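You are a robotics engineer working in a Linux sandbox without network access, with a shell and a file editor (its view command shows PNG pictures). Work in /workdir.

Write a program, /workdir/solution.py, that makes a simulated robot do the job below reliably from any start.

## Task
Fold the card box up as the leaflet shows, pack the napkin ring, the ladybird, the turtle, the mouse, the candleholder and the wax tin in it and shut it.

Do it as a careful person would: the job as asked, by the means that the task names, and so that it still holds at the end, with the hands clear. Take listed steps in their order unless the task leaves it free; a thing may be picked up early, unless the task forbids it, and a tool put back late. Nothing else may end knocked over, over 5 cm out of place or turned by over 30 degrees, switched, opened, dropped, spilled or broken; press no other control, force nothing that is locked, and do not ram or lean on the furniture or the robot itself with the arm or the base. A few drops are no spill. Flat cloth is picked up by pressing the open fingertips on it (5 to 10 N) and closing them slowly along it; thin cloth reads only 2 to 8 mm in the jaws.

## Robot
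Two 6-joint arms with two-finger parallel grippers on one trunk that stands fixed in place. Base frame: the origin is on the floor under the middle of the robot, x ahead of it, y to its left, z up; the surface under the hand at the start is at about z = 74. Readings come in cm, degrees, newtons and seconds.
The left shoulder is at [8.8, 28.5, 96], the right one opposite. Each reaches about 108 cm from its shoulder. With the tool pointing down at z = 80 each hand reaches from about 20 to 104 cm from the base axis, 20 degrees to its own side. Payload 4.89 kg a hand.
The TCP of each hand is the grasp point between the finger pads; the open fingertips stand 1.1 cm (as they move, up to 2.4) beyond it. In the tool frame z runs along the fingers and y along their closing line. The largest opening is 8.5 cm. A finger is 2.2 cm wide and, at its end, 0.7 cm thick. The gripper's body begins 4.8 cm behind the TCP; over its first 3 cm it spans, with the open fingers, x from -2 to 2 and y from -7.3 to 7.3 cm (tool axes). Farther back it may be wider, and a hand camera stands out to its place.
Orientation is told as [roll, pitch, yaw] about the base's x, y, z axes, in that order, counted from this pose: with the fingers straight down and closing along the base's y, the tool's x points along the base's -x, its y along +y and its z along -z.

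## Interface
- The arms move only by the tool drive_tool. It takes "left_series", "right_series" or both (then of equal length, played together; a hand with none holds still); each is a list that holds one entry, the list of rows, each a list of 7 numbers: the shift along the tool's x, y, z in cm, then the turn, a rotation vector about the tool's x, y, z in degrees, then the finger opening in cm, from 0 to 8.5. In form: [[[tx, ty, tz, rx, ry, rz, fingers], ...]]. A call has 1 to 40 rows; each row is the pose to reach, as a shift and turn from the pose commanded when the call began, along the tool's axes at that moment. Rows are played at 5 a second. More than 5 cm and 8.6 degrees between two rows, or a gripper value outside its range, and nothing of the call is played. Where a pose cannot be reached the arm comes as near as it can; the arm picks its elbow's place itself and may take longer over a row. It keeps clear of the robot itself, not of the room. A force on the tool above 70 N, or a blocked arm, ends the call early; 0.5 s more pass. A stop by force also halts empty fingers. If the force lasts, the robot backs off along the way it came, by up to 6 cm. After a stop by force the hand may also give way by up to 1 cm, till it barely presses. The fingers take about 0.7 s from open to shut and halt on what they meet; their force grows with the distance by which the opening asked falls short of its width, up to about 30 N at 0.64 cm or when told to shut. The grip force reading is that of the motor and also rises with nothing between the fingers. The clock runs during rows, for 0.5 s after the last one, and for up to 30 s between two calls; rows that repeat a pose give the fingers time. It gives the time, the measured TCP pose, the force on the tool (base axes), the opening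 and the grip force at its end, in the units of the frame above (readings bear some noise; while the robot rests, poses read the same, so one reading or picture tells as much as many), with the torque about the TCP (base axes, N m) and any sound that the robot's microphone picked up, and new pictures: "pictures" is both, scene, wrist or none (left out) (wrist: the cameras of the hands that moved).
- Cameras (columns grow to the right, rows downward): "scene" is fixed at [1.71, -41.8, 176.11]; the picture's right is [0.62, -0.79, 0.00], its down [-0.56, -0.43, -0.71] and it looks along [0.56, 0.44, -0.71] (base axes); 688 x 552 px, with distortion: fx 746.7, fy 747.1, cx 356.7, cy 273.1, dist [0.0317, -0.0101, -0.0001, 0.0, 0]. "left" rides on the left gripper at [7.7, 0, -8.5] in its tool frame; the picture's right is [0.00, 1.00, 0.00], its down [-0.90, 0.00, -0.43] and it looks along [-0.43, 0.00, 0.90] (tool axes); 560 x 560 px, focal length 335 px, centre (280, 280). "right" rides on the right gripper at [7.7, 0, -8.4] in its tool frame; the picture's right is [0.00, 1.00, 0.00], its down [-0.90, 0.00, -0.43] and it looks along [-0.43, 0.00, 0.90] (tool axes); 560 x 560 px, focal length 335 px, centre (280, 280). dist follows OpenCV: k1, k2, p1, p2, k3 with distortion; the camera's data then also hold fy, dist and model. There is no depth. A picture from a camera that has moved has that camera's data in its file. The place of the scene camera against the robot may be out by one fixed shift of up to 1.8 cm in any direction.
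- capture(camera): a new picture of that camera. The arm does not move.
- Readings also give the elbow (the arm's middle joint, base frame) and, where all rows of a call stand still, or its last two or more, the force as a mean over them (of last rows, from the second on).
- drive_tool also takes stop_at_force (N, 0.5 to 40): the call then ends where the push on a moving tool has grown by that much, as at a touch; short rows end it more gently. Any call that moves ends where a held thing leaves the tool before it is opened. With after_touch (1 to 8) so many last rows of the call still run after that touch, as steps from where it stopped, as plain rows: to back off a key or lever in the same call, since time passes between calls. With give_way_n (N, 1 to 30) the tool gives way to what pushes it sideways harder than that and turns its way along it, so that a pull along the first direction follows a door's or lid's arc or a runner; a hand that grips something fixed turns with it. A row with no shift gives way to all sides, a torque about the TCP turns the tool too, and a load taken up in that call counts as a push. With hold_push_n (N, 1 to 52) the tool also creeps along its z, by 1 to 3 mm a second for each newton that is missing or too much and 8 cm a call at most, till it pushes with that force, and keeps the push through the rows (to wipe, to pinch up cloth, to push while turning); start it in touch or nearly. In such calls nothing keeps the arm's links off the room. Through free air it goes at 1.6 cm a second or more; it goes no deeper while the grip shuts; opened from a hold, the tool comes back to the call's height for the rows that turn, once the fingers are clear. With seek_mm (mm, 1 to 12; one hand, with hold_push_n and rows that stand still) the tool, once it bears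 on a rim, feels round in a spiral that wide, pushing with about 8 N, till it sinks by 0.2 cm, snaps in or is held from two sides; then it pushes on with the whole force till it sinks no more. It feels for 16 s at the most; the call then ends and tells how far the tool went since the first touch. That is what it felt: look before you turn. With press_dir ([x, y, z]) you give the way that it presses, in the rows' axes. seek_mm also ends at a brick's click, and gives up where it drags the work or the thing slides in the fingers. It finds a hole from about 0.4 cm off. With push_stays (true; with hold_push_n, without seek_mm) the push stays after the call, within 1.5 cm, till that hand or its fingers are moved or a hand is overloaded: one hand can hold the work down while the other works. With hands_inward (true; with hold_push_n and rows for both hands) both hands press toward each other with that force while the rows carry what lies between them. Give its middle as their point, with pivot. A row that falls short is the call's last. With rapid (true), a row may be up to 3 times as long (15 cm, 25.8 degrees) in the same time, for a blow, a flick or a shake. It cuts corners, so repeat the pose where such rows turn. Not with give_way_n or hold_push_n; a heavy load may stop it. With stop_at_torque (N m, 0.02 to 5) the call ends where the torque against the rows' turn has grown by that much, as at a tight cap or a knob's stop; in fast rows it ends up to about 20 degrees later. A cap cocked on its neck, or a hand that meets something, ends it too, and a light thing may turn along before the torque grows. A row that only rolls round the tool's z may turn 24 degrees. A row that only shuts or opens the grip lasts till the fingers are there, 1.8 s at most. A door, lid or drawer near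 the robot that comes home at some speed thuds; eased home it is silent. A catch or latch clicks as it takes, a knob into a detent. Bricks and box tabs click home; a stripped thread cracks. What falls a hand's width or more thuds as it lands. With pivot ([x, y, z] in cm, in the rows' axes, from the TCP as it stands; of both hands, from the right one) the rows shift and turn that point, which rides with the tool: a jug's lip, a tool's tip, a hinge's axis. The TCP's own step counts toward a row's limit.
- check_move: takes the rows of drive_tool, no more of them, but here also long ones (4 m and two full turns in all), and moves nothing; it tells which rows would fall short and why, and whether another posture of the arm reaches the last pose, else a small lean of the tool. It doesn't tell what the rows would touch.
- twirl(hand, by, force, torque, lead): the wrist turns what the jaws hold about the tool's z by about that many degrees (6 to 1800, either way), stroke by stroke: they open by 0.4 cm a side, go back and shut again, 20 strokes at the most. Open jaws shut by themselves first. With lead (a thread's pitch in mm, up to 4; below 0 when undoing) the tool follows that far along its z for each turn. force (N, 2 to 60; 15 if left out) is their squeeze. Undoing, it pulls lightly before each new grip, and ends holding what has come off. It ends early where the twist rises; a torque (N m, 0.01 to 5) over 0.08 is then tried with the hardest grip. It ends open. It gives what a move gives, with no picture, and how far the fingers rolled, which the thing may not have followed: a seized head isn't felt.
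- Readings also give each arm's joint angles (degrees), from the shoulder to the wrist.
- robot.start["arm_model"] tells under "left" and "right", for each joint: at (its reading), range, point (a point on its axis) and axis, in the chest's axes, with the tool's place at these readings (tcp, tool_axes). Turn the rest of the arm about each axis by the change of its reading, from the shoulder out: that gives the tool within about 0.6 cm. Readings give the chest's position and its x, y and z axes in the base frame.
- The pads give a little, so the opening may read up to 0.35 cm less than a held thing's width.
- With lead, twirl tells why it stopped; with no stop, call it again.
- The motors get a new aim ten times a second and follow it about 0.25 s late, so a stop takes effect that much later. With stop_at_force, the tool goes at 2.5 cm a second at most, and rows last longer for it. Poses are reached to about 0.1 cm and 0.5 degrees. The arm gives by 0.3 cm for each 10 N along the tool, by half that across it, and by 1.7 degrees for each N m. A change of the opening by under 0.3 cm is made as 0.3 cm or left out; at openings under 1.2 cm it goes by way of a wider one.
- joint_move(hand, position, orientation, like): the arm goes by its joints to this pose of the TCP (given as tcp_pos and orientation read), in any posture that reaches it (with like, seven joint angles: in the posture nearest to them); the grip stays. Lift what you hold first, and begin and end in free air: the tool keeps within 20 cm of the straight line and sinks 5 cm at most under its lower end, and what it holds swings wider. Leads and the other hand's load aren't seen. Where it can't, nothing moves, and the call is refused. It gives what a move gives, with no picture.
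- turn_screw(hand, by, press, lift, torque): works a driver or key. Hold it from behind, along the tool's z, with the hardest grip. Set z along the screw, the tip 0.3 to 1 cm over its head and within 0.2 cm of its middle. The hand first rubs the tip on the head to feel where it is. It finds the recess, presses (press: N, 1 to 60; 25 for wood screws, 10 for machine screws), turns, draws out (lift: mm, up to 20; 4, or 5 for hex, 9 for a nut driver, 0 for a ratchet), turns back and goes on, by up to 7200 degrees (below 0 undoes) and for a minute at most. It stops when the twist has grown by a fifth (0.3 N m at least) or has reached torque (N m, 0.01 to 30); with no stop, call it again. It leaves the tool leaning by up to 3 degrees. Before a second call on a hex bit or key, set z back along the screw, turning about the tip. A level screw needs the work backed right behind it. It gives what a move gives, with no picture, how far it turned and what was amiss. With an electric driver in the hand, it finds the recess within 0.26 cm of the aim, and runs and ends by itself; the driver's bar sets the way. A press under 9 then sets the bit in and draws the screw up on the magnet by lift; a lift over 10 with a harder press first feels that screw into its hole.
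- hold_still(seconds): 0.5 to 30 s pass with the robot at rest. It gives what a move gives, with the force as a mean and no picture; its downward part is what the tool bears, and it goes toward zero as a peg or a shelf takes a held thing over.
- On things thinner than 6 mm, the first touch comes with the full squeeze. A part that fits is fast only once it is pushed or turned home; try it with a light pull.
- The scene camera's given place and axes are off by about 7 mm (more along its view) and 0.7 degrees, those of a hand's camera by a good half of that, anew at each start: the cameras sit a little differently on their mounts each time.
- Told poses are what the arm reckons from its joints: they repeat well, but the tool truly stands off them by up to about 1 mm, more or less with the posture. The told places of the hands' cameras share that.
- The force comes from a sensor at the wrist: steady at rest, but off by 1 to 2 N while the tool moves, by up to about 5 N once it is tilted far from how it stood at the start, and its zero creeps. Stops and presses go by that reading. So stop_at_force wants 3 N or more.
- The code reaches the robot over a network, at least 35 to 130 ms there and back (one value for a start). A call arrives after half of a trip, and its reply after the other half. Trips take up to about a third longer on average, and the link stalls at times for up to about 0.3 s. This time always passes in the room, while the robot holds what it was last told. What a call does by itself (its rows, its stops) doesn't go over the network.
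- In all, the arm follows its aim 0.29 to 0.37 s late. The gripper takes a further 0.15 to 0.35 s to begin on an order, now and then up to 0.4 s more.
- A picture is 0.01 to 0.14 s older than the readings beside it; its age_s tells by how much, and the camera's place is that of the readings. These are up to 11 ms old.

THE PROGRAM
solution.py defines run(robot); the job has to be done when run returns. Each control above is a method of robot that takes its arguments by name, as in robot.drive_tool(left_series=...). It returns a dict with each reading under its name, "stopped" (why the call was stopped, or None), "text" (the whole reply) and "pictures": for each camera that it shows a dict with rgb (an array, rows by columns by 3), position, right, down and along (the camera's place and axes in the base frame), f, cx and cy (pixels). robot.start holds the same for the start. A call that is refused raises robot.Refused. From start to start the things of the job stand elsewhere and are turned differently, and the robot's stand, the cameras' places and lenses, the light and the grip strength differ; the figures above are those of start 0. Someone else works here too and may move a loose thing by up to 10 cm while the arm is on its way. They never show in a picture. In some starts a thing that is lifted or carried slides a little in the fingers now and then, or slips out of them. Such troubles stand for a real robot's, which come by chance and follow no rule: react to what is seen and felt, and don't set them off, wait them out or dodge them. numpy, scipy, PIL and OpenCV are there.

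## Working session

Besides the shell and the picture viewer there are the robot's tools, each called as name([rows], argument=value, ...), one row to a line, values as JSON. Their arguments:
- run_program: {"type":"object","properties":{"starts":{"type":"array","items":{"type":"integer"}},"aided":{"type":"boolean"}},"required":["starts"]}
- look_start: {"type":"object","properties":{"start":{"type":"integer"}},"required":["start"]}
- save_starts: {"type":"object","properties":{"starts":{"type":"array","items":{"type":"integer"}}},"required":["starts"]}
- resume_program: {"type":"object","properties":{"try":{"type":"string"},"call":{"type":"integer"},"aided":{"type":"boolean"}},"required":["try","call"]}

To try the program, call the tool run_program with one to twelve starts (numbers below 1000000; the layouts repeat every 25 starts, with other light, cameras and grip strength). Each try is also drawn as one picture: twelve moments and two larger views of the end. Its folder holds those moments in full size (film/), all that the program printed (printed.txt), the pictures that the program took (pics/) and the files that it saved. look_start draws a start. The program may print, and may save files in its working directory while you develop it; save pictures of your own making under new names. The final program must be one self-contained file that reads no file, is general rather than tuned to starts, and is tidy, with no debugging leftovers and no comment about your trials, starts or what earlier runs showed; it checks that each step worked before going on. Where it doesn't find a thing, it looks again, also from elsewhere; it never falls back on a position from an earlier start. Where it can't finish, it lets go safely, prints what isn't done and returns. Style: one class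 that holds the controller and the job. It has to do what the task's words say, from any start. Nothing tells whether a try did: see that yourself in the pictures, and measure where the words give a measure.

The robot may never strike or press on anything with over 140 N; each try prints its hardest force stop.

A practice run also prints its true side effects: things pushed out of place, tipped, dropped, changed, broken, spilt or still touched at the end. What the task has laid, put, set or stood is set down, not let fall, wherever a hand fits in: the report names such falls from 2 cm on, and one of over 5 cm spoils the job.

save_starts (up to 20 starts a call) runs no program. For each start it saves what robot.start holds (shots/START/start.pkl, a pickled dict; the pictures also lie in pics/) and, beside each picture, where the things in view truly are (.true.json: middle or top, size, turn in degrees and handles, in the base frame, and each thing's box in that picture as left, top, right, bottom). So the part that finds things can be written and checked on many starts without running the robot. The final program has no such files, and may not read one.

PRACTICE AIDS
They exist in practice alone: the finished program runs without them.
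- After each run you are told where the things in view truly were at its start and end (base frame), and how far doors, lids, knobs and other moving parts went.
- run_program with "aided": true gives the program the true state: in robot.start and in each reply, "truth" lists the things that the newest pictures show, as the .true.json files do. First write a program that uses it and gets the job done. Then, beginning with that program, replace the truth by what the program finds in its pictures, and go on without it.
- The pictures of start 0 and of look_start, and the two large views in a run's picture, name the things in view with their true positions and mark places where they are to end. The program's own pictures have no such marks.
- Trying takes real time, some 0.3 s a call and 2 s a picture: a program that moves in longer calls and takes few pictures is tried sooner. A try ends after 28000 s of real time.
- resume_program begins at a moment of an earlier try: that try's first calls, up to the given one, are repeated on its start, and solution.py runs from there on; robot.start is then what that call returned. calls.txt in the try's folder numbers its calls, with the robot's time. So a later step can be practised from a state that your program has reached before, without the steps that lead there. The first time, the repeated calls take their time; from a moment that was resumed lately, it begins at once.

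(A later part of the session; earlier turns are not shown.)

run_program(starts=[31012,37,42,86017,90,76,5,0], aided=true)

```text
start 31012: the program ran to its end; ended at 1162 s after 507 calls; force stops 0; side effects: none; picture: runs/081_start31012/film.png
truly, at the start (base frame, cm): card box middle [80.4, 9.1, 74.1], turned -1.0 degrees; napkin ring middle [84.5, -16.5, 75.0], turned 4.0 degrees; card box inside top [80.4, 9.2, 74.3], turned -1.0 degrees; ladybird middle [82.9, -24.9, 74.9], turned -73.0 degrees; turtle middle [103.0, -0.8, 74.9], turned -39.0 degrees; mouse middle [92.3, -23.2, 75.0], turned 148.0 degrees; candleholder middle [74.4, -24.2, 75.0], turned 23.0 degrees; wax tin middle [110.3, -23.8, 74.9], turned -23.0 degrees; card box left back ear middle [69.0, 20.2, 74.1], turned to 0.0 degrees (shut 90.0, open 0.0); card box left side middle [68.8, 9.2, 74.1], turned to -0.0 degrees (shut 90.0, open 0.0); card box back wall middle [80.5, 20.1, 74.1], turned to -0.0 degrees (shut 90.0, open 0.0); card box left lid wing middle [70.1, 31.2, 74.1], turned to 0.0 degrees (shut 90.0, open 0.0); card box lid middle [80.7, 30.7, 74.1], turned to 0.0 degrees (shut 90.0, open 0.0); card box left front ear middle [68.7, -2.0, 74.1], turned to -0.0 degrees (shut 90.0, open 0.0); card box front wall middle [80.2, -2.0, 74.1], turned to -0.0 degrees (shut 90.0, open 0.0); card box right back ear middle [92.1, 19.9, 74.1], turned to 0.0 degrees (shut 90.0, open 0.0)
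truly, at the end (base frame, cm): card box middle [78.5, 4.4, 74.1], turned 0.0 degrees; tray middle [84.0, -39.5, 75.2], turned -90.0 degrees; card box wall top middle [78.5, -3.9, 79.0], turned to 82.9 degrees (shut 90.0, open 0.0); card box front wall middle [78.5, -4.3, 76.6], turned to 89.4 degrees (shut 90.0, open 0.0); card box inner wall middle [78.5, -3.5, 76.7], turned to 96.1 degrees (shut 90.0, open 0.0); card box lid flap middle [78.5, -3.1, 77.0], turned to 87.1 degrees (shut 90.0, open 0.0)
truly, parts that move: card box left back ear turns from 90 (shut) to 0 (open) degrees: 0 at the start, -73.3 to 161.6 on the way, 89.5 at the end; card box left side turns from 90 (shut) to 0 (open) degrees: -0 at the start, -0.7 to 159.3 on the way, 90.1 at the end; card box back wall turns from 90 (shut) to 0 (open) degrees: -0 at the start, -0.2 to 90.6 on the way, 87.4 at the end; card box left lid wing turns from 90 (shut) to 0 (open) degrees: 0 at the start, -0.4 to 159.3 on the way, 92.3 at the end; card box lid turns from 90 (shut) to 0 (open) degrees: 0 at the start, -0.3 to 92.6 on the way, 92.6 at the end; card box left front ear turns from 90 (shut) to 0 (open) degrees: -0 at the start, -73.4 to 153.7 on the way, 89.6 at the end; card box front wall turns from 90 (shut) to 0 (open) degrees: -0 at the start, -0.1 to 90.6 on the way, 89.4 at the end; card box right back ear turns from 90 (shut) to 0 (open) degrees: 0 at the start, -46.4 to 162.7 on the way, 89.4 at the end

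start 37: the program ran to its end; ended at 1077 s after 466 calls; force stops 0; side effects: none; picture: runs/081_start37/film.png
truly, at the start (base frame, cm): card box middle [80.4, 9.1, 74.1], turned -1.0 degrees; napkin ring middle [84.5, -16.5, 75.0], turned 4.0 degrees; card box inside top [80.4, 9.2, 74.3], turned -1.0 degrees; ladybird middle [82.9, -24.9, 74.9], turned -73.0 degrees; turtle middle [103.0, -0.8, 74.9], turned -39.0 degrees; mouse middle [92.3, -23.2, 75.0], turned 148.0 degrees; candleholder middle [74.4, -24.2, 75.0], turned 23.0 degrees; wax tin middle [110.3, -23.8, 74.9], turned -23.0 degrees; card box left back ear middle [69.0, 20.2, 74.1], turned to 0.0 degrees (shut 90.0, open 0.0); card box left side middle [68.8, 9.2, 74.1], turned to -0.0 degrees (shut 90.0, open 0.0); card box left lid wing middle [70.1, 31.2, 74.1], turned to 0.0 degrees (shut 90.0, open 0.0); card box left front ear middle [68.7, -2.0, 74.1], turned to -0.0 degrees (shut 90.0, open 0.0); card box back wall middle [80.5, 20.1, 74.1], turned to -0.0 degrees (shut 90.0, open 0.0); card box lid middle [80.7, 30.7, 74.1], turned to 0.0 degrees (shut 90.0, open 0.0); card box front wall middle [80.2, -2.0, 74.1], turned to -0.0 degrees (shut 90.0, open 0.0); card box wall top middle [80.2, -4.7, 74.1], turned to -0.0 degrees (shut 90.0, open 0.0)
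truly, at the end (base frame, cm): card box middle [78.7, 4.7, 74.1], turned 0.0 degrees; tray middle [84.0, -39.5, 75.2], turned -90.0 degrees; card box wall top middle [78.7, -3.7, 79.0], turned to 83.9 degrees (shut 90.0, open 0.0); card box front wall middle [78.7, -4.0, 76.6], turned to 89.4 degrees (shut 90.0, open 0.0); card box inner wall middle [78.7, -3.3, 76.7], turned to 95.2 degrees (shut 90.0, open 0.0); card box lid flap middle [78.7, -2.8, 77.0], turned to 87.0 degrees (shut 90.0, open 0.0)
truly, parts that move: card box left back ear turns from 90 (shut) to 0 (open) degrees: 0 at the start, -71.1 to 160.7 on the way, 89.4 at the end; card box left side turns from 90 (shut) to 0 (open) degrees: -0 at the start, -0.3 to 158.6 on the way, 89.8 at the end; card box left lid wing turns from 90 (shut) to 0 (open) degrees: 0 at the start, 0 to 158.2 on the way, 91.4 at the end; card box left front ear turns from 90 (shut) to 0 (open) degrees: -0 at the start, -71.2 to 157.1 on the way, 89.6 at the end; card box back wall turns from 90 (shut) to 0 (open) degrees: -0 at the start, -0.2 to 90.6 on the way, 87.4 at the end; card box lid turns from 90 (shut) to 0 (open) degrees: 0 at the start, -0.4 to 92.6 on the way, 92.6 at the end; card box front wall turns from 90 (shut) to 0 (open) degrees: -0 at the start, -0.1 to 90.5 on the way, 89.4 at the end; card box wall top turns from 90 (shut) to 0 (open) degrees: -0 at the start, -0.2 to 97.4 on the way, 83.9 at the end

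start 42: the program ran to its end; ended at 1148 s after 546 calls; force stops 0; side effects: none; picture: runs/081_start42/film.png
truly, at the start (base frame, cm): card box middle [78.7, 22.1, 74.1], turned 28.0 degrees; napkin ring middle [99.8, -23.6, 75.0], turned 30.0 degrees; card box inside top [78.7, 22.3, 74.3], turned 28.0 degrees; ladybird middle [82.9, -13.4, 74.9], turned 2.0 degrees; turtle middle [89.9, -1.2, 74.9], turned -100.0 degrees; mouse middle [70.2, -10.1, 75.0], turned 176.0 degrees; candleholder middle [96.9, -5.8, 75.0], turned 157.0 degrees; wax tin middle [81.0, -6.9, 74.9], turned -130.0 degrees; card box left back ear middle [63.4, 26.6, 74.1], turned to 0.0 degrees (shut 90.0, open 0.0); card box left lid wing middle [59.2, 36.7, 74.1], turned to 0.0 degrees (shut 90.0, open 0.0); card box back wall middle [73.6, 32.0, 74.1], turned to -0.0 degrees (shut 90.0, open 0.0); card box lid middle [68.7, 41.3, 74.1], turned to -0.0 degrees (shut 90.0, open 0.0); card box left side middle [68.5, 16.8, 74.1], turned to 0.0 degrees (shut 90.0, open 0.0); card box lid flap middle [64.1, 50.3, 74.1], turned to 0.0 degrees (shut 90.0, open 0.0); tray middle [79.0, -29.5, 75.2], turned -90.0 degrees; card box right lid wing middle [77.9, 46.5, 74.1], turned to 0.0 degrees (shut 90.0, open 0.0)
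truly, at the end (base frame, cm): card box middle [74.1, 9.6, 74.1], turned 0.0 degrees; tray middle [79.0, -29.5, 75.2], turned -90.0 degrees; card box wall top middle [74.1, 1.3, 79.0], turned to 81.2 degrees (shut 90.0, open 0.0); card box left back ear middle [67.6, 18.0, 76.5], turned to 89.4 degrees (shut 90.0, open 0.0)
truly, parts that move: card box left back ear turns from 90 (shut) to 0 (open) degrees: 0 at the start, -72.5 to 162.1 on the way, 89.4 at the end; card box left lid wing turns from 90 (shut) to 0 (open) degrees: 0 at the start, 0 to 158.1 on the way, 91.4 at the end; card box back wall turns from 90 (shut) to 0 (open) degrees: -0 at the start, -0.2 to 90.6 on the way, 87.3 at the end; card box lid turns from 90 (shut) to 0 (open) degrees: -0 at the start, -0.4 to 92.6 on the way, 92.6 at the end; card box left side turns from 90 (shut) to 0 (open) degrees: 0 at the start, -0.1 to 159 on the way, 90.1 at the end; card box lid flap turns from 90 (shut) to 0 (open) degrees: 0 at the start, 0 to 103.8 on the way, 87 at the end; card box right lid wing turns from 90 (shut) to 0 (open) degrees: 0 at the start, 0 to 156.6 on the way, 90.6 at the end; card box right side turns from 90 (shut) to 0 (open) degrees: 0 at the start, 0 to 156.7 on the way, 90.2 at the end

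start 86017: the program ran to its end; ended at 561 s after 297 calls; force stops 0; side effects: none; picture: runs/081_start86017/film.png
truly, at the start (base frame, cm): card box middle [78.7, 22.1, 74.1], turned 28.0 degrees; napkin ring middle [99.8, -23.6, 75.0], turned 30.0 degrees; card box inside top [78.7, 22.3, 74.3], turned 28.0 degrees; ladybird middle [82.9, -13.4, 74.9], turned 2.0 degrees; turtle middle [89.9, -1.2, 74.9], turned -100.0 degrees; mouse middle [70.2, -10.1, 75.0], turned 176.0 degrees; candleholder middle [96.9, -5.8, 75.0], turned 157.0 degrees; wax tin middle [81.0, -6.9, 74.9], turned -130.0 degrees; card box left lid wing middle [59.2, 36.7, 74.1], turned to 0.0 degrees (shut 90.0, open 0.0); card box left back ear middle [63.4, 26.6, 74.1], turned to 0.0 degrees (shut 90.0, open 0.0); card box lid middle [68.7, 41.3, 74.1], turned to -0.0 degrees (shut 90.0, open 0.0); card box back wall middle [73.6, 32.0, 74.1], turned to -0.0 degrees (shut 90.0, open 0.0); card box left side middle [68.5, 16.8, 74.1], turned to 0.0 degrees (shut 90.0, open 0.0); card box lid flap middle [64.1, 50.3, 74.1], turned to 0.0 degrees (shut 90.0, open 0.0); card box right lid wing middle [77.9, 46.5, 74.1], turned to 0.0 degrees (shut 90.0, open 0.0); card box right back ear middle [83.9, 37.3, 74.1], turned to 0.0 degrees (shut 90.0, open 0.0)
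truly, at the end (base frame, cm): card box middle [74.6, 17.4, 74.1], turned 1.0 degrees; napkin ring middle [99.8, -23.6, 75.0], turned 30.0 degrees; card box inside top [74.6, 17.6, 74.3], turned 1.0 degrees; ladybird middle [82.9, -13.4, 74.9], turned 2.0 degrees; turtle middle [89.9, -1.2, 74.9], turned -100.0 degrees; mouse middle [70.2, -10.1, 75.0], turned 176.0 degrees; candleholder middle [96.9, -5.8, 75.0], turned 157.0 degrees; wax tin middle [90.5, -7.0, 74.9], turned -133.0 degrees; card box lid flap middle [73.8, 49.1, 74.2], turned to 0.0 degrees (shut 90.0, open 0.0); card box left lid wing middle [63.5, 39.1, 74.2], turned to 0.0 degrees (shut 90.0, open 0.0); tray middle [79.0, -29.5, 75.2], turned -90.0 degrees; card box lid middle [74.1, 39.0, 74.2], turned to -0.1 degrees (shut 90.0, open 0.0); card box right lid wing middle [84.6, 39.6, 74.2], turned to 0.1 degrees (shut 90.0, open 0.0); card box left back ear middle [67.9, 25.4, 76.5], turned to 93.4 degrees (shut 90.0, open 0.0); card box back wall middle [74.3, 28.5, 74.2], turned to 0.0 degrees (shut 90.0, open 0.0); card box right back ear middle [80.9, 25.7, 76.6], turned to 94.0 degrees (shut 90.0, open 0.0)
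truly, parts that move: card box left lid wing turns from 90 (shut) to 0 (open) degrees: 0 at the start, 0 to 0 on the way, 0 at the end; card box left back ear turns from 90 (shut) to 0 (open) degrees: 0 at the start, -73 to 164.3 on the way, 93.4 at the end; card box lid turns from 90 (shut) to 0 (open) degrees: -0 at the start, -0.2 to -0 on the way, -0.1 at the end; card box back wall turns from 90 (shut) to 0 (open) degrees: -0 at the start, -0 to 0.3 on the way, 0 at the end; card box left side turns from 90 (shut) to 0 (open) degrees: 0 at the start, 0 to 159.2 on the way, 90.2 at the end; card box lid flap turns from 90 (shut) to 0 (open) degrees: 0 at the start, 0 to 0 on the way, 0 at the end; card box right lid wing turns from 90 (shut) to 0 (open) degrees: 0 at the start, 0 to 0.1 on the way, 0.1 at the end; card box right back ear turns from 90 (shut) to 0 (open) degrees: 0 at the start, -57.8 to 164.7 on the way, 94 at the end

start 90: the program ran to its end; ended at 1289 s after 608 calls; force stops 0; side effects: none; picture: runs/081_start90/film.png
truly, at the start (base frame, cm): card box middle [79.8, 25.3, 74.1], turned 13.0 degrees; napkin ring middle [66.6, -11.0, 75.0], turned 62.0 degrees; card box inside top [79.7, 25.5, 74.3], turned 13.0 degrees; ladybird middle [90.8, -7.4, 74.9], turned -25.0 degrees; turtle middle [95.8, 4.9, 74.9], turned -114.0 degrees; mouse middle [81.8, -3.4, 75.0], turned -53.0 degrees; candleholder middle [85.4, -18.9, 75.0], turned -145.0 degrees; wax tin middle [70.5, -1.3, 74.9], turned -67.0 degrees; tray middle [74.0, -24.5, 75.2], turned -90.0 degrees; card box left back ear middle [66.1, 33.5, 74.1], turned to 0.0 degrees (shut 90.0, open 0.0); card box left lid wing middle [64.6, 44.4, 74.1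], turned to 0.0 degrees (shut 90.0, open 0.0); card box left side middle [68.5, 22.8, 74.1], turned to 0.0 degrees (shut 90.0, open 0.0); card box back wall middle [77.3, 36.1, 74.1], turned to -0.0 degrees (shut 90.0, open 0.0); card box lid middle [75.0, 46.4, 74.1], turned to 0.0 degrees (shut 90.0, open 0.0); card box left front ear middle [71.0, 11.8, 74.1], turned to -0.0 degrees (shut 90.0, open 0.0); card box lid flap middle [72.8, 56.3, 74.1], turned to 0.0 degrees (shut 90.0, open 0.0)
truly, at the end (base frame, cm): tray middle [74.0, -24.5, 75.2], turned -90.0 degrees; card box back wall middle [68.9, 22.6, 76.6], turned to 87.3 degrees (shut 90.0, open 0.0)
truly, parts that move: card box left back ear turns from 90 (shut) to 0 (open) degrees: 0 at the start, -72.6 to 160.1 on the way, 89.4 at the end; card box left lid wing turns from 90 (shut) to 0 (open) degrees: 0 at the start, -0.2 to 159.1 on the way, 91.7 at the end; card box left side turns from 90 (shut) to 0 (open) degrees: 0 at the start, 0 to 159.1 on the way, 90.1 at the end; card box back wall turns from 90 (shut) to 0 (open) degrees: -0 at the start, -0.2 to 90.6 on the way, 87.3 at the end; card box lid turns from 90 (shut) to 0 (open) degrees: 0 at the start, -0.3 to 92.7 on the way, 92.7 at the end; card box left front ear turns from 90 (shut) to 0 (open) degrees: -0 at the start, -72.7 to 154.9 on the way, 89.6 at the end; card box lid flap turns from 90 (shut) to 0 (open) degrees: 0 at the start, -0.1 to 103.4 on the way, 86.9 at the end; card box front wall turns from 90 (shut) to 0 (open) degrees: -0 at the start, -0.1 to 90.6 on the way, 89.4 at the end

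start 76: the program ran to its end; ended at 1008 s after 453 calls; force stops 0; side effects: none; picture: runs/081_start76/film.png
truly, at the start (base frame, cm): card box middle [79.7, 4.7, 74.1], turned -25.0 degrees; napkin ring middle [79.5, -23.4, 75.0], turned 107.0 degrees; card box inside top [79.8, 4.9, 74.3], turned -25.0 degrees; ladybird middle [65.8, -19.0, 74.9], turned 178.0 degrees; turtle middle [88.8, -23.0, 74.9], turned 168.0 degrees; mouse middle [61.5, -25.9, 75.0], turned 140.0 degrees; candleholder middle [82.1, -33.8, 75.0], turned -10.0 degrees; wax tin middle [72.1, -34.3, 74.9], turned 76.0 degrees; tray middle [74.0, -44.5, 75.2], turned -90.0 degrees; card box left side middle [69.2, 9.6, 74.1], turned to 0.0 degrees (shut 90.0, open 0.0); card box left front ear middle [64.5, -0.6, 74.1], turned to -0.0 degrees (shut 90.0, open 0.0); card box left back ear middle [73.9, 19.6, 74.1], turned to 0.0 degrees (shut 90.0, open 0.0); card box inner wall middle [72.8, -10.2, 74.1], turned to 0.0 degrees (shut 90.0, open 0.0); card box front wall middle [75.1, -5.3, 74.1], turned to -0.0 degrees (shut 90.0, open 0.0); card box wall top middle [73.9, -7.8, 74.1], turned to -0.0 degrees (shut 90.0, open 0.0); card box left lid wing middle [79.4, 29.1, 74.1], turned to 0.0 degrees (shut 90.0, open 0.0)
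truly, at the end (base frame, cm): tray middle [74.0, -44.5, 75.2], turned -90.0 degrees; card box wall top middle [69.2, 1.5, 79.0], turned to 84.7 degrees (shut 90.0, open 0.0); card box front wall middle [69.2, 1.2, 76.6], turned to 89.4 degrees (shut 90.0, open 0.0); card box back wall middle [68.9, 18.7, 76.6], turned to 87.4 degrees (shut 90.0, open 0.0); card box inner wall middle [69.2, 1.9, 76.7], turned to 94.4 degrees (shut 90.0, open 0.0)
truly, parts that move: card box left side turns from 90 (shut) to 0 (open) degrees: 0 at the start, 0 to 158.6 on the way, 89.8 at the end; card box left front ear turns from 90 (shut) to 0 (open) degrees: -0 at the start, -71.2 to 156.8 on the way, 89.6 at the end; card box left back ear turns from 90 (shut) to 0 (open) degrees: 0 at the start, -71.2 to 161.5 on the way, 89.4 at the end; card box inner wall turns from 90 (shut) to 0 (open) degrees: 0 at the start, 0 to 109.7 on the way, 94.4 at the end; card box front wall turns from 90 (shut) to 0 (open) degrees: -0 at the start, -0.1 to 90.5 on the way, 89.4 at the end; card box wall top turns from 90 (shut) to 0 (open) degrees: -0 at the start, -0.1 to 98 on the way, 84.7 at the end; card box left lid wing turns from 90 (shut) to 0 (open) degrees: 0 at the start, 0 to 160.8 on the way, 92.7 at the end; card box lid turns from 90 (shut) to 0 (open) degrees: 0 at the start, -0.5 to 92.7 on the way, 92.7 at the end

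start 5: the program ran to its end; ended at 1112 s after 502 calls; force stops 0; side effects: none; picture: runs/081_start5/film.png
truly, at the start (base frame, cm): card box middle [80.0, 23.5, 74.1], turned -12.0 degrees; napkin ring middle [93.0, -9.9, 75.0], turned 135.0 degrees; card box inside top [80.0, 23.7, 74.3], turned -12.0 degrees; ladybird middle [89.5, -1.9, 74.9], turned 158.0 degrees; turtle middle [96.9, 0.9, 74.9], turned -90.0 degrees; mouse middle [65.2, -7.9, 75.0], turned 25.0 degrees; candleholder middle [75.8, -8.8, 75.0], turned -146.0 degrees; wax tin middle [84.1, -13.9, 74.9], turned -166.0 degrees; card box left side middle [68.7, 25.9, 74.1], turned to 0.0 degrees (shut 90.0, open 0.0); card box left back ear middle [71.0, 36.7, 74.1], turned to 0.0 degrees (shut 90.0, open 0.0); tray middle [74.0, -24.5, 75.2], turned -90.0 degrees; card box left front ear middle [66.4, 14.9, 74.1], turned to -0.0 degrees (shut 90.0, open 0.0); card box left lid wing middle [74.2, 47.2, 74.1], turned to 0.0 degrees (shut 90.0, open 0.0); card box back wall middle [82.3, 34.4, 74.1], turned to -0.0 degrees (shut 90.0, open 0.0); card box front wall middle [77.7, 12.7, 74.1], turned to -0.0 degrees (shut 90.0, open 0.0); card box lid middle [84.5, 44.7, 74.1], turned to 0.0 degrees (shut 90.0, open 0.0)
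truly, at the end (base frame, cm): tray middle [74.0, -24.5, 75.2], turned -90.0 degrees; card box wall top middle [69.2, 1.2, 79.0], turned to 84.9 degrees (shut 90.0, open 0.0); card box front wall middle [69.2, 0.9, 76.6], turned to 89.4 degrees (shut 90.0, open 0.0); card box inner wall middle [69.2, 1.6, 76.6], turned to 94.3 degrees (shut 90.0, open 0.0); card box back wall middle [69.1, 18.3, 76.6], turned to 87.4 degrees (shut 90.0, open 0.0)
truly, parts that move: card box left side turns from 90 (shut) to 0 (open) degrees: 0 at the start, 0 to 158.5 on the way, 90.1 at the end; card box left back ear turns from 90 (shut) to 0 (open) degrees: 0 at the start, -71 to 164.1 on the way, 89.4 at the end; card box left front ear turns from 90 (shut) to 0 (open) degrees: -0 at the start, -71 to 157.2 on the way, 89.6 at the end; card box left lid wing turns from 90 (shut) to 0 (open) degrees: 0 at the start, 0 to 158.9 on the way, 91.3 at the end; card box back wall turns from 90 (shut) to 0 (open) degrees: -0 at the start, -0.2 to 90.7 on the way, 87.4 at the end; card box front wall turns from 90 (shut) to 0 (open) degrees: -0 at the start, -0.1 to 90.6 on the way, 89.4 at the end; card box lid turns from 90 (shut) to 0 (open) degrees: 0 at the start, -0.6 to 92.7 on the way, 92.7 at the end; card box right side turns from 90 (shut) to 0 (open) degrees: 0 at the start, 0 to 157.7 on the way, 90 at the end

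start 0: the program ran to its end; ended at 1097 s after 495 calls; force stops 0; side effects: none; picture: runs/081_start0/film.png
truly, at the start (base frame, cm): card box middle [83.7, 30.4, 74.1], turned 18.0 degrees; napkin ring middle [65.7, 8.3, 75.0], turned 157.0 degrees; card box inside top [83.7, 30.6, 74.3], turned 18.0 degrees; ladybird middle [99.0, -4.1, 74.9], turned 5.0 degrees; turtle middle [71.8, -3.1, 74.9], turned 63.0 degrees; mouse middle [88.8, -19.3, 75.0], turned -171.0 degrees; candleholder middle [63.7, -16.0, 75.0], turned -150.0 degrees; wax tin middle [64.2, -3.3, 74.9], turned 175.0 degrees; card box left back ear middle [69.3, 37.3, 74.1], turned to 0.0 degrees (shut 90.0, open 0.0); card box left lid wing middle [66.8, 48.0, 74.1], turned to 0.0 degrees (shut 90.0, open 0.0); card box left side middle [72.7, 26.8, 74.1], turned to 0.0 degrees (shut 90.0, open 0.0); card box back wall middle [80.3, 40.9, 74.1], turned to -0.0 degrees (shut 90.0, open 0.0); tray middle [74.0, -24.5, 75.2], turned -90.0 degrees; card box lid middle [77.0, 50.9, 74.1], turned to 0.0 degrees (shut 90.0, open 0.0); card box lid flap middle [73.8, 60.5, 74.1], turned to 0.0 degrees (shut 90.0, open 0.0); card box left front ear middle [76.2, 16.1, 74.1], turned to -0.0 degrees (shut 90.0, open 0.0)
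truly, at the end (base frame, cm): tray middle [74.0, -24.5, 75.2], turned -90.0 degrees; card box back wall middle [69.0, 21.6, 76.6], turned to 87.4 degrees (shut 90.0, open 0.0)
truly, parts that move: card box left back ear turns from 90 (shut) to 0 (open) degrees: 0 at the start, -70.8 to 163.9 on the way, 89.7 at the end; card box left lid wing turns from 90 (shut) to 0 (open) degrees: 0 at the start, 0 to 156.9 on the way, 90.9 at the end; card box left side turns from 90 (shut) to 0 (open) degrees: 0 at the start, 0 to 158.5 on the way, 90.2 at the end; card box back wall turns from 90 (shut) to 0 (open) degrees: -0 at the start, -0.2 to 90.7 on the way, 87.4 at the end; card box lid turns from 90 (shut) to 0 (open) degrees: 0 at the start, -0.2 to 92.5 on the way, 92.5 at the end; card box lid flap turns from 90 (shut) to 0 (open) degrees: 0 at the start, 0 to 104.6 on the way, 87.1 at the end; card box left front ear turns from 90 (shut) to 0 (open) degrees: -0 at the start, -70.8 to 155.2 on the way, 89.6 at the end; card box front wall turns from 90 (shut) to 0 (open) degrees: -0 at the start, -0.1 to 90.6 on the way, 89.5 at the end
```

```bash
cd /workdir && ./S 8 150 | grep -v "heard\|drag"; for d in runs/081_*; do echo $d $(awk '/fold the back ears/,/roll the front/' $d/log.txt | grep -c " fit ") $(awk '/fold the back ears/,/roll the front/' $d/log.txt | grep -oE "\| .*" | grep -oE "[LR][BF]E=[0-9]+" | tr '\n' ' '); done
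```

```text
== 081_start0
   #41 t73 picked ladybird right any [ 98.28  -4.2   76.87   6.   -23.87  -2.51   0.  ] w 3.01
   #53 t102 picked napkin ring right any [65.55  8.15 76.63 30.   -0.   -0.    0.  ] w 4.19
The box is packed and shut.
#495 t1097 real 928 err [-0.03 -0.03 -0.23] | BW=87 LBE=90 RBE=90
== 081_start31012
Trying to stand the near side up: the wax tin is not properly in the fingers.
   #69 t130 picked wax tin right any [103.75 -16.98  76.68  15.   -26.08  -6.99   0.  ] w 4.37
   #81 t166 picked turtle left any [102.07   0.11  76.47 138.   -37.9   34.13   0.  ] w 3.27
The box is packed and shut.
#507 t1162 real 981 err [0.11 0.04 0.18] | 
== 081_start37
   #41 t80 picked wax tin right any [ 109.54  -23.97   76.46 -165.    -46.36  -12.42    0.  ] w 4.32
   #53 t121 picked turtle left any [102.07   0.04  76.55 141.   -37.3   30.21   0.  ] w 3.28
   #67 t155 DESYNC short left [ 0.14  0.13 -0.26 -0.28  0.38  0.23  0.  ]
The box is packed and shut.
#466 t1077 real 915 err [ 0.08  0.07 -0.07] | 
== 081_start42
Trying to stand the near wing up: the flap slipped off the fingers.
   #363 t743 picked napkin ring right any [ 99.4  -23.65  76.74   0.   -12.    -0.     0.  ] w 4.33
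Trying to pack the ladybird: the ladybird is not properly in the fingers.
   #427 t878 picked turtle right any [ 89.96  -1.31  76.82  81.    -1.88 -11.85   0.  ] w 3.29
   #468 t976 picked candleholder right any [ 96.62  -5.84  76.81   6.   -17.9   -1.88   0.  ] w 3.59
The box is packed and shut.
#546 t1148 real 991 err [ 0.07 -0.06  0.1 ] | LBE=89
== 081_start5
   #42 t78 picked turtle right any [  96.56    0.53   76.66 -117.    -14.98  -29.4     0.  ] w 3.85
   #350 t756 picked napkin ring right any [ 92.73 -10.    76.64   0.    -6.    -0.     0.  ] w 4.2
   #377 t819 picked ladybird right any [ 89.67  -2.02  76.78 -24.    -8.22   3.66   0.  ] w 2.97
The box is packed and shut.
#502 t1112 real 928 err [0.01 0.01 0.37] | BW=87 LBE=89
== 081_start76
The box is packed and shut.
#453 t1008 real 927 err [0.14 0.05 0.13] | BW=87 LBE=89
== 081_start86017
      #213 t456 the right hand fell short r[ 0.01 -7.75  2.78] F[-2.5 -3.3  3.8] g3.12  FW=89 IW=61 LFE=90 RFE=90 WT=97
Trying to roll the front wall over: the right hand fell short.
      #217 t464 the right hand fell short r[ 0.   -8.27 10.84] F[-0.4 -0.6 -1. ] g3.91  FW=51 IW=35 LS=90 RS=89 WT=57
   #228 t479 FIT FAILED [74.65 17.57  1.18] err [0.05 0.17 0.18] | LFE=88
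   #228 t479 FIT FAILED [75.   17.5   1.18] err [0.4  0.09 0.18] | 
Trying to roll the front wall over: the box does not look as expected.
   #243 t497 FIT FAILED [75.   17.5   1.18] err [0.4  0.09 0.18] | 
   #243 t497 FIT FAILED [75.   17.5   1.18] err [0.4  0.09 0.18] | 
Trying to roll the front wall over: the box does not look as expected.
   #258 t513 FIT FAILED [75.   17.5   1.18] err [0.4  0.09 0.18] | RFE=88
   #258 t513 FIT FAILED [75.   17.5   1.18] err [0.4  0.09 0.18] | 
Trying to roll the front wall over: the box does not look as expected.
   #273 t529 FIT FAILED [75.   17.5   1.18] err [0.4  0.09 0.18] | 
   #273 t529 FIT FAILED [75.   17.5   1.18] err [0.4  0.09 0.18] | 
Trying to roll the front wall over: the box does not look as expected.
   #288 t545 FIT FAILED [75.   17.5   1.18] err [0.4  0.09 0.18] | 
   #288 t545 FIT FAILED [75.   17.5   1.18] err [0.4  0.09 0.18] | 
Trying to roll the front wall over: the box does not look as expected.
Not done: roll the front wall over; stand the near wing up; stand the far wing up; stand the lid's flap up; raise the back wall; pack the napkin ring;
#297 t561 real 493 err [0.4  0.09 0.18] | 
== 081_start90
   #42 t76 picked turtle right any [  95.66    4.54   76.72 -117.    -16.34  -32.08    0.  ] w 3.28
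Trying to stand the far side up: the flap slipped off the fingers.
   TEXT 195 right hand out of reach, approached as far as the arm can: row 1 (row 1: joint 3 at its end (1 is at the shoulder); short by 0.3 cm and 0.
      #195 t418 the right hand fell short r[13.2  -7.95  1.02] F[ 2.8 -0.7  0.1] g0.00  
Trying to fold the front ears in: the right hand fell short.
   TEXT 224 right hand out of reach, approached as far as the arm can: row 1 (row 1: joint 3 at its end (1 is at the shoulder); short by 0.4 cm and 0.
      #224 t476 the right hand fell short r[13.24 -8.13  1.02] F[ 3.  -0.5 -0.4] g0.00  RFE=-25
Trying to fold the front ears in: the right hand fell short.
   TEXT 253 right hand out of reach, approached as far as the arm can: row 1 (row 1: joint 3 at its end (1 is at the shoulder); short by 0.5 cm and 0.
      #253 t534 the right hand fell short r[13.15 -8.18  0.98] F[ 2.8 -1.7 -0.6] g0.00  RFE=-24
Trying to fold the front ears in: the right hand fell short.
   TEXT 281 right hand out of reach, approached as far as the arm can: row 10 (row 10: joint 3 at its end (1 is at the shoulder); short by 0.6 cm and 
   #281 t592 DESYNC short right [-0.08 -0.2   0.61  0.07 -0.63 -0.37  0.  ]
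   #461 t970 picked ladybird right any [ 90.69  -7.32  76.75 -27.    -2.67   1.36   0.  ] w 2.96
Trying to pack the turtle: the turtle is not properly in the fingers.
The box is packed and shut.
#608 t1289 real 1167 err [ 0.24  0.04 -0.15] | BW=87 RBE=89
runs/081_start0 8 LBE=94 RBE=94 LFE=88 RFE=88
runs/081_start31012 8 LBE=92 RBE=93 RBE=94 LFE=88 RFE=89
runs/081_start37 6 LBE=92 RBE=91 LFE=90 RFE=88
runs/081_start42 7 LBE=92 RBE=93 LFE=89 RFE=88
runs/081_start5 8 LBE=94 LBE=94 RBE=93 LFE=90 RFE=88
runs/081_start76 7 LBE=92 RBE=92 LFE=89 RFE=89
runs/081_start86017 8 LBE=94 RBE=94 LFE=88 RFE=88
runs/081_start90 17 LBE=91 LBE=92 RBE=93 RBE=94 LFE=88 LFE=91 LFE=92 RFE=89
```

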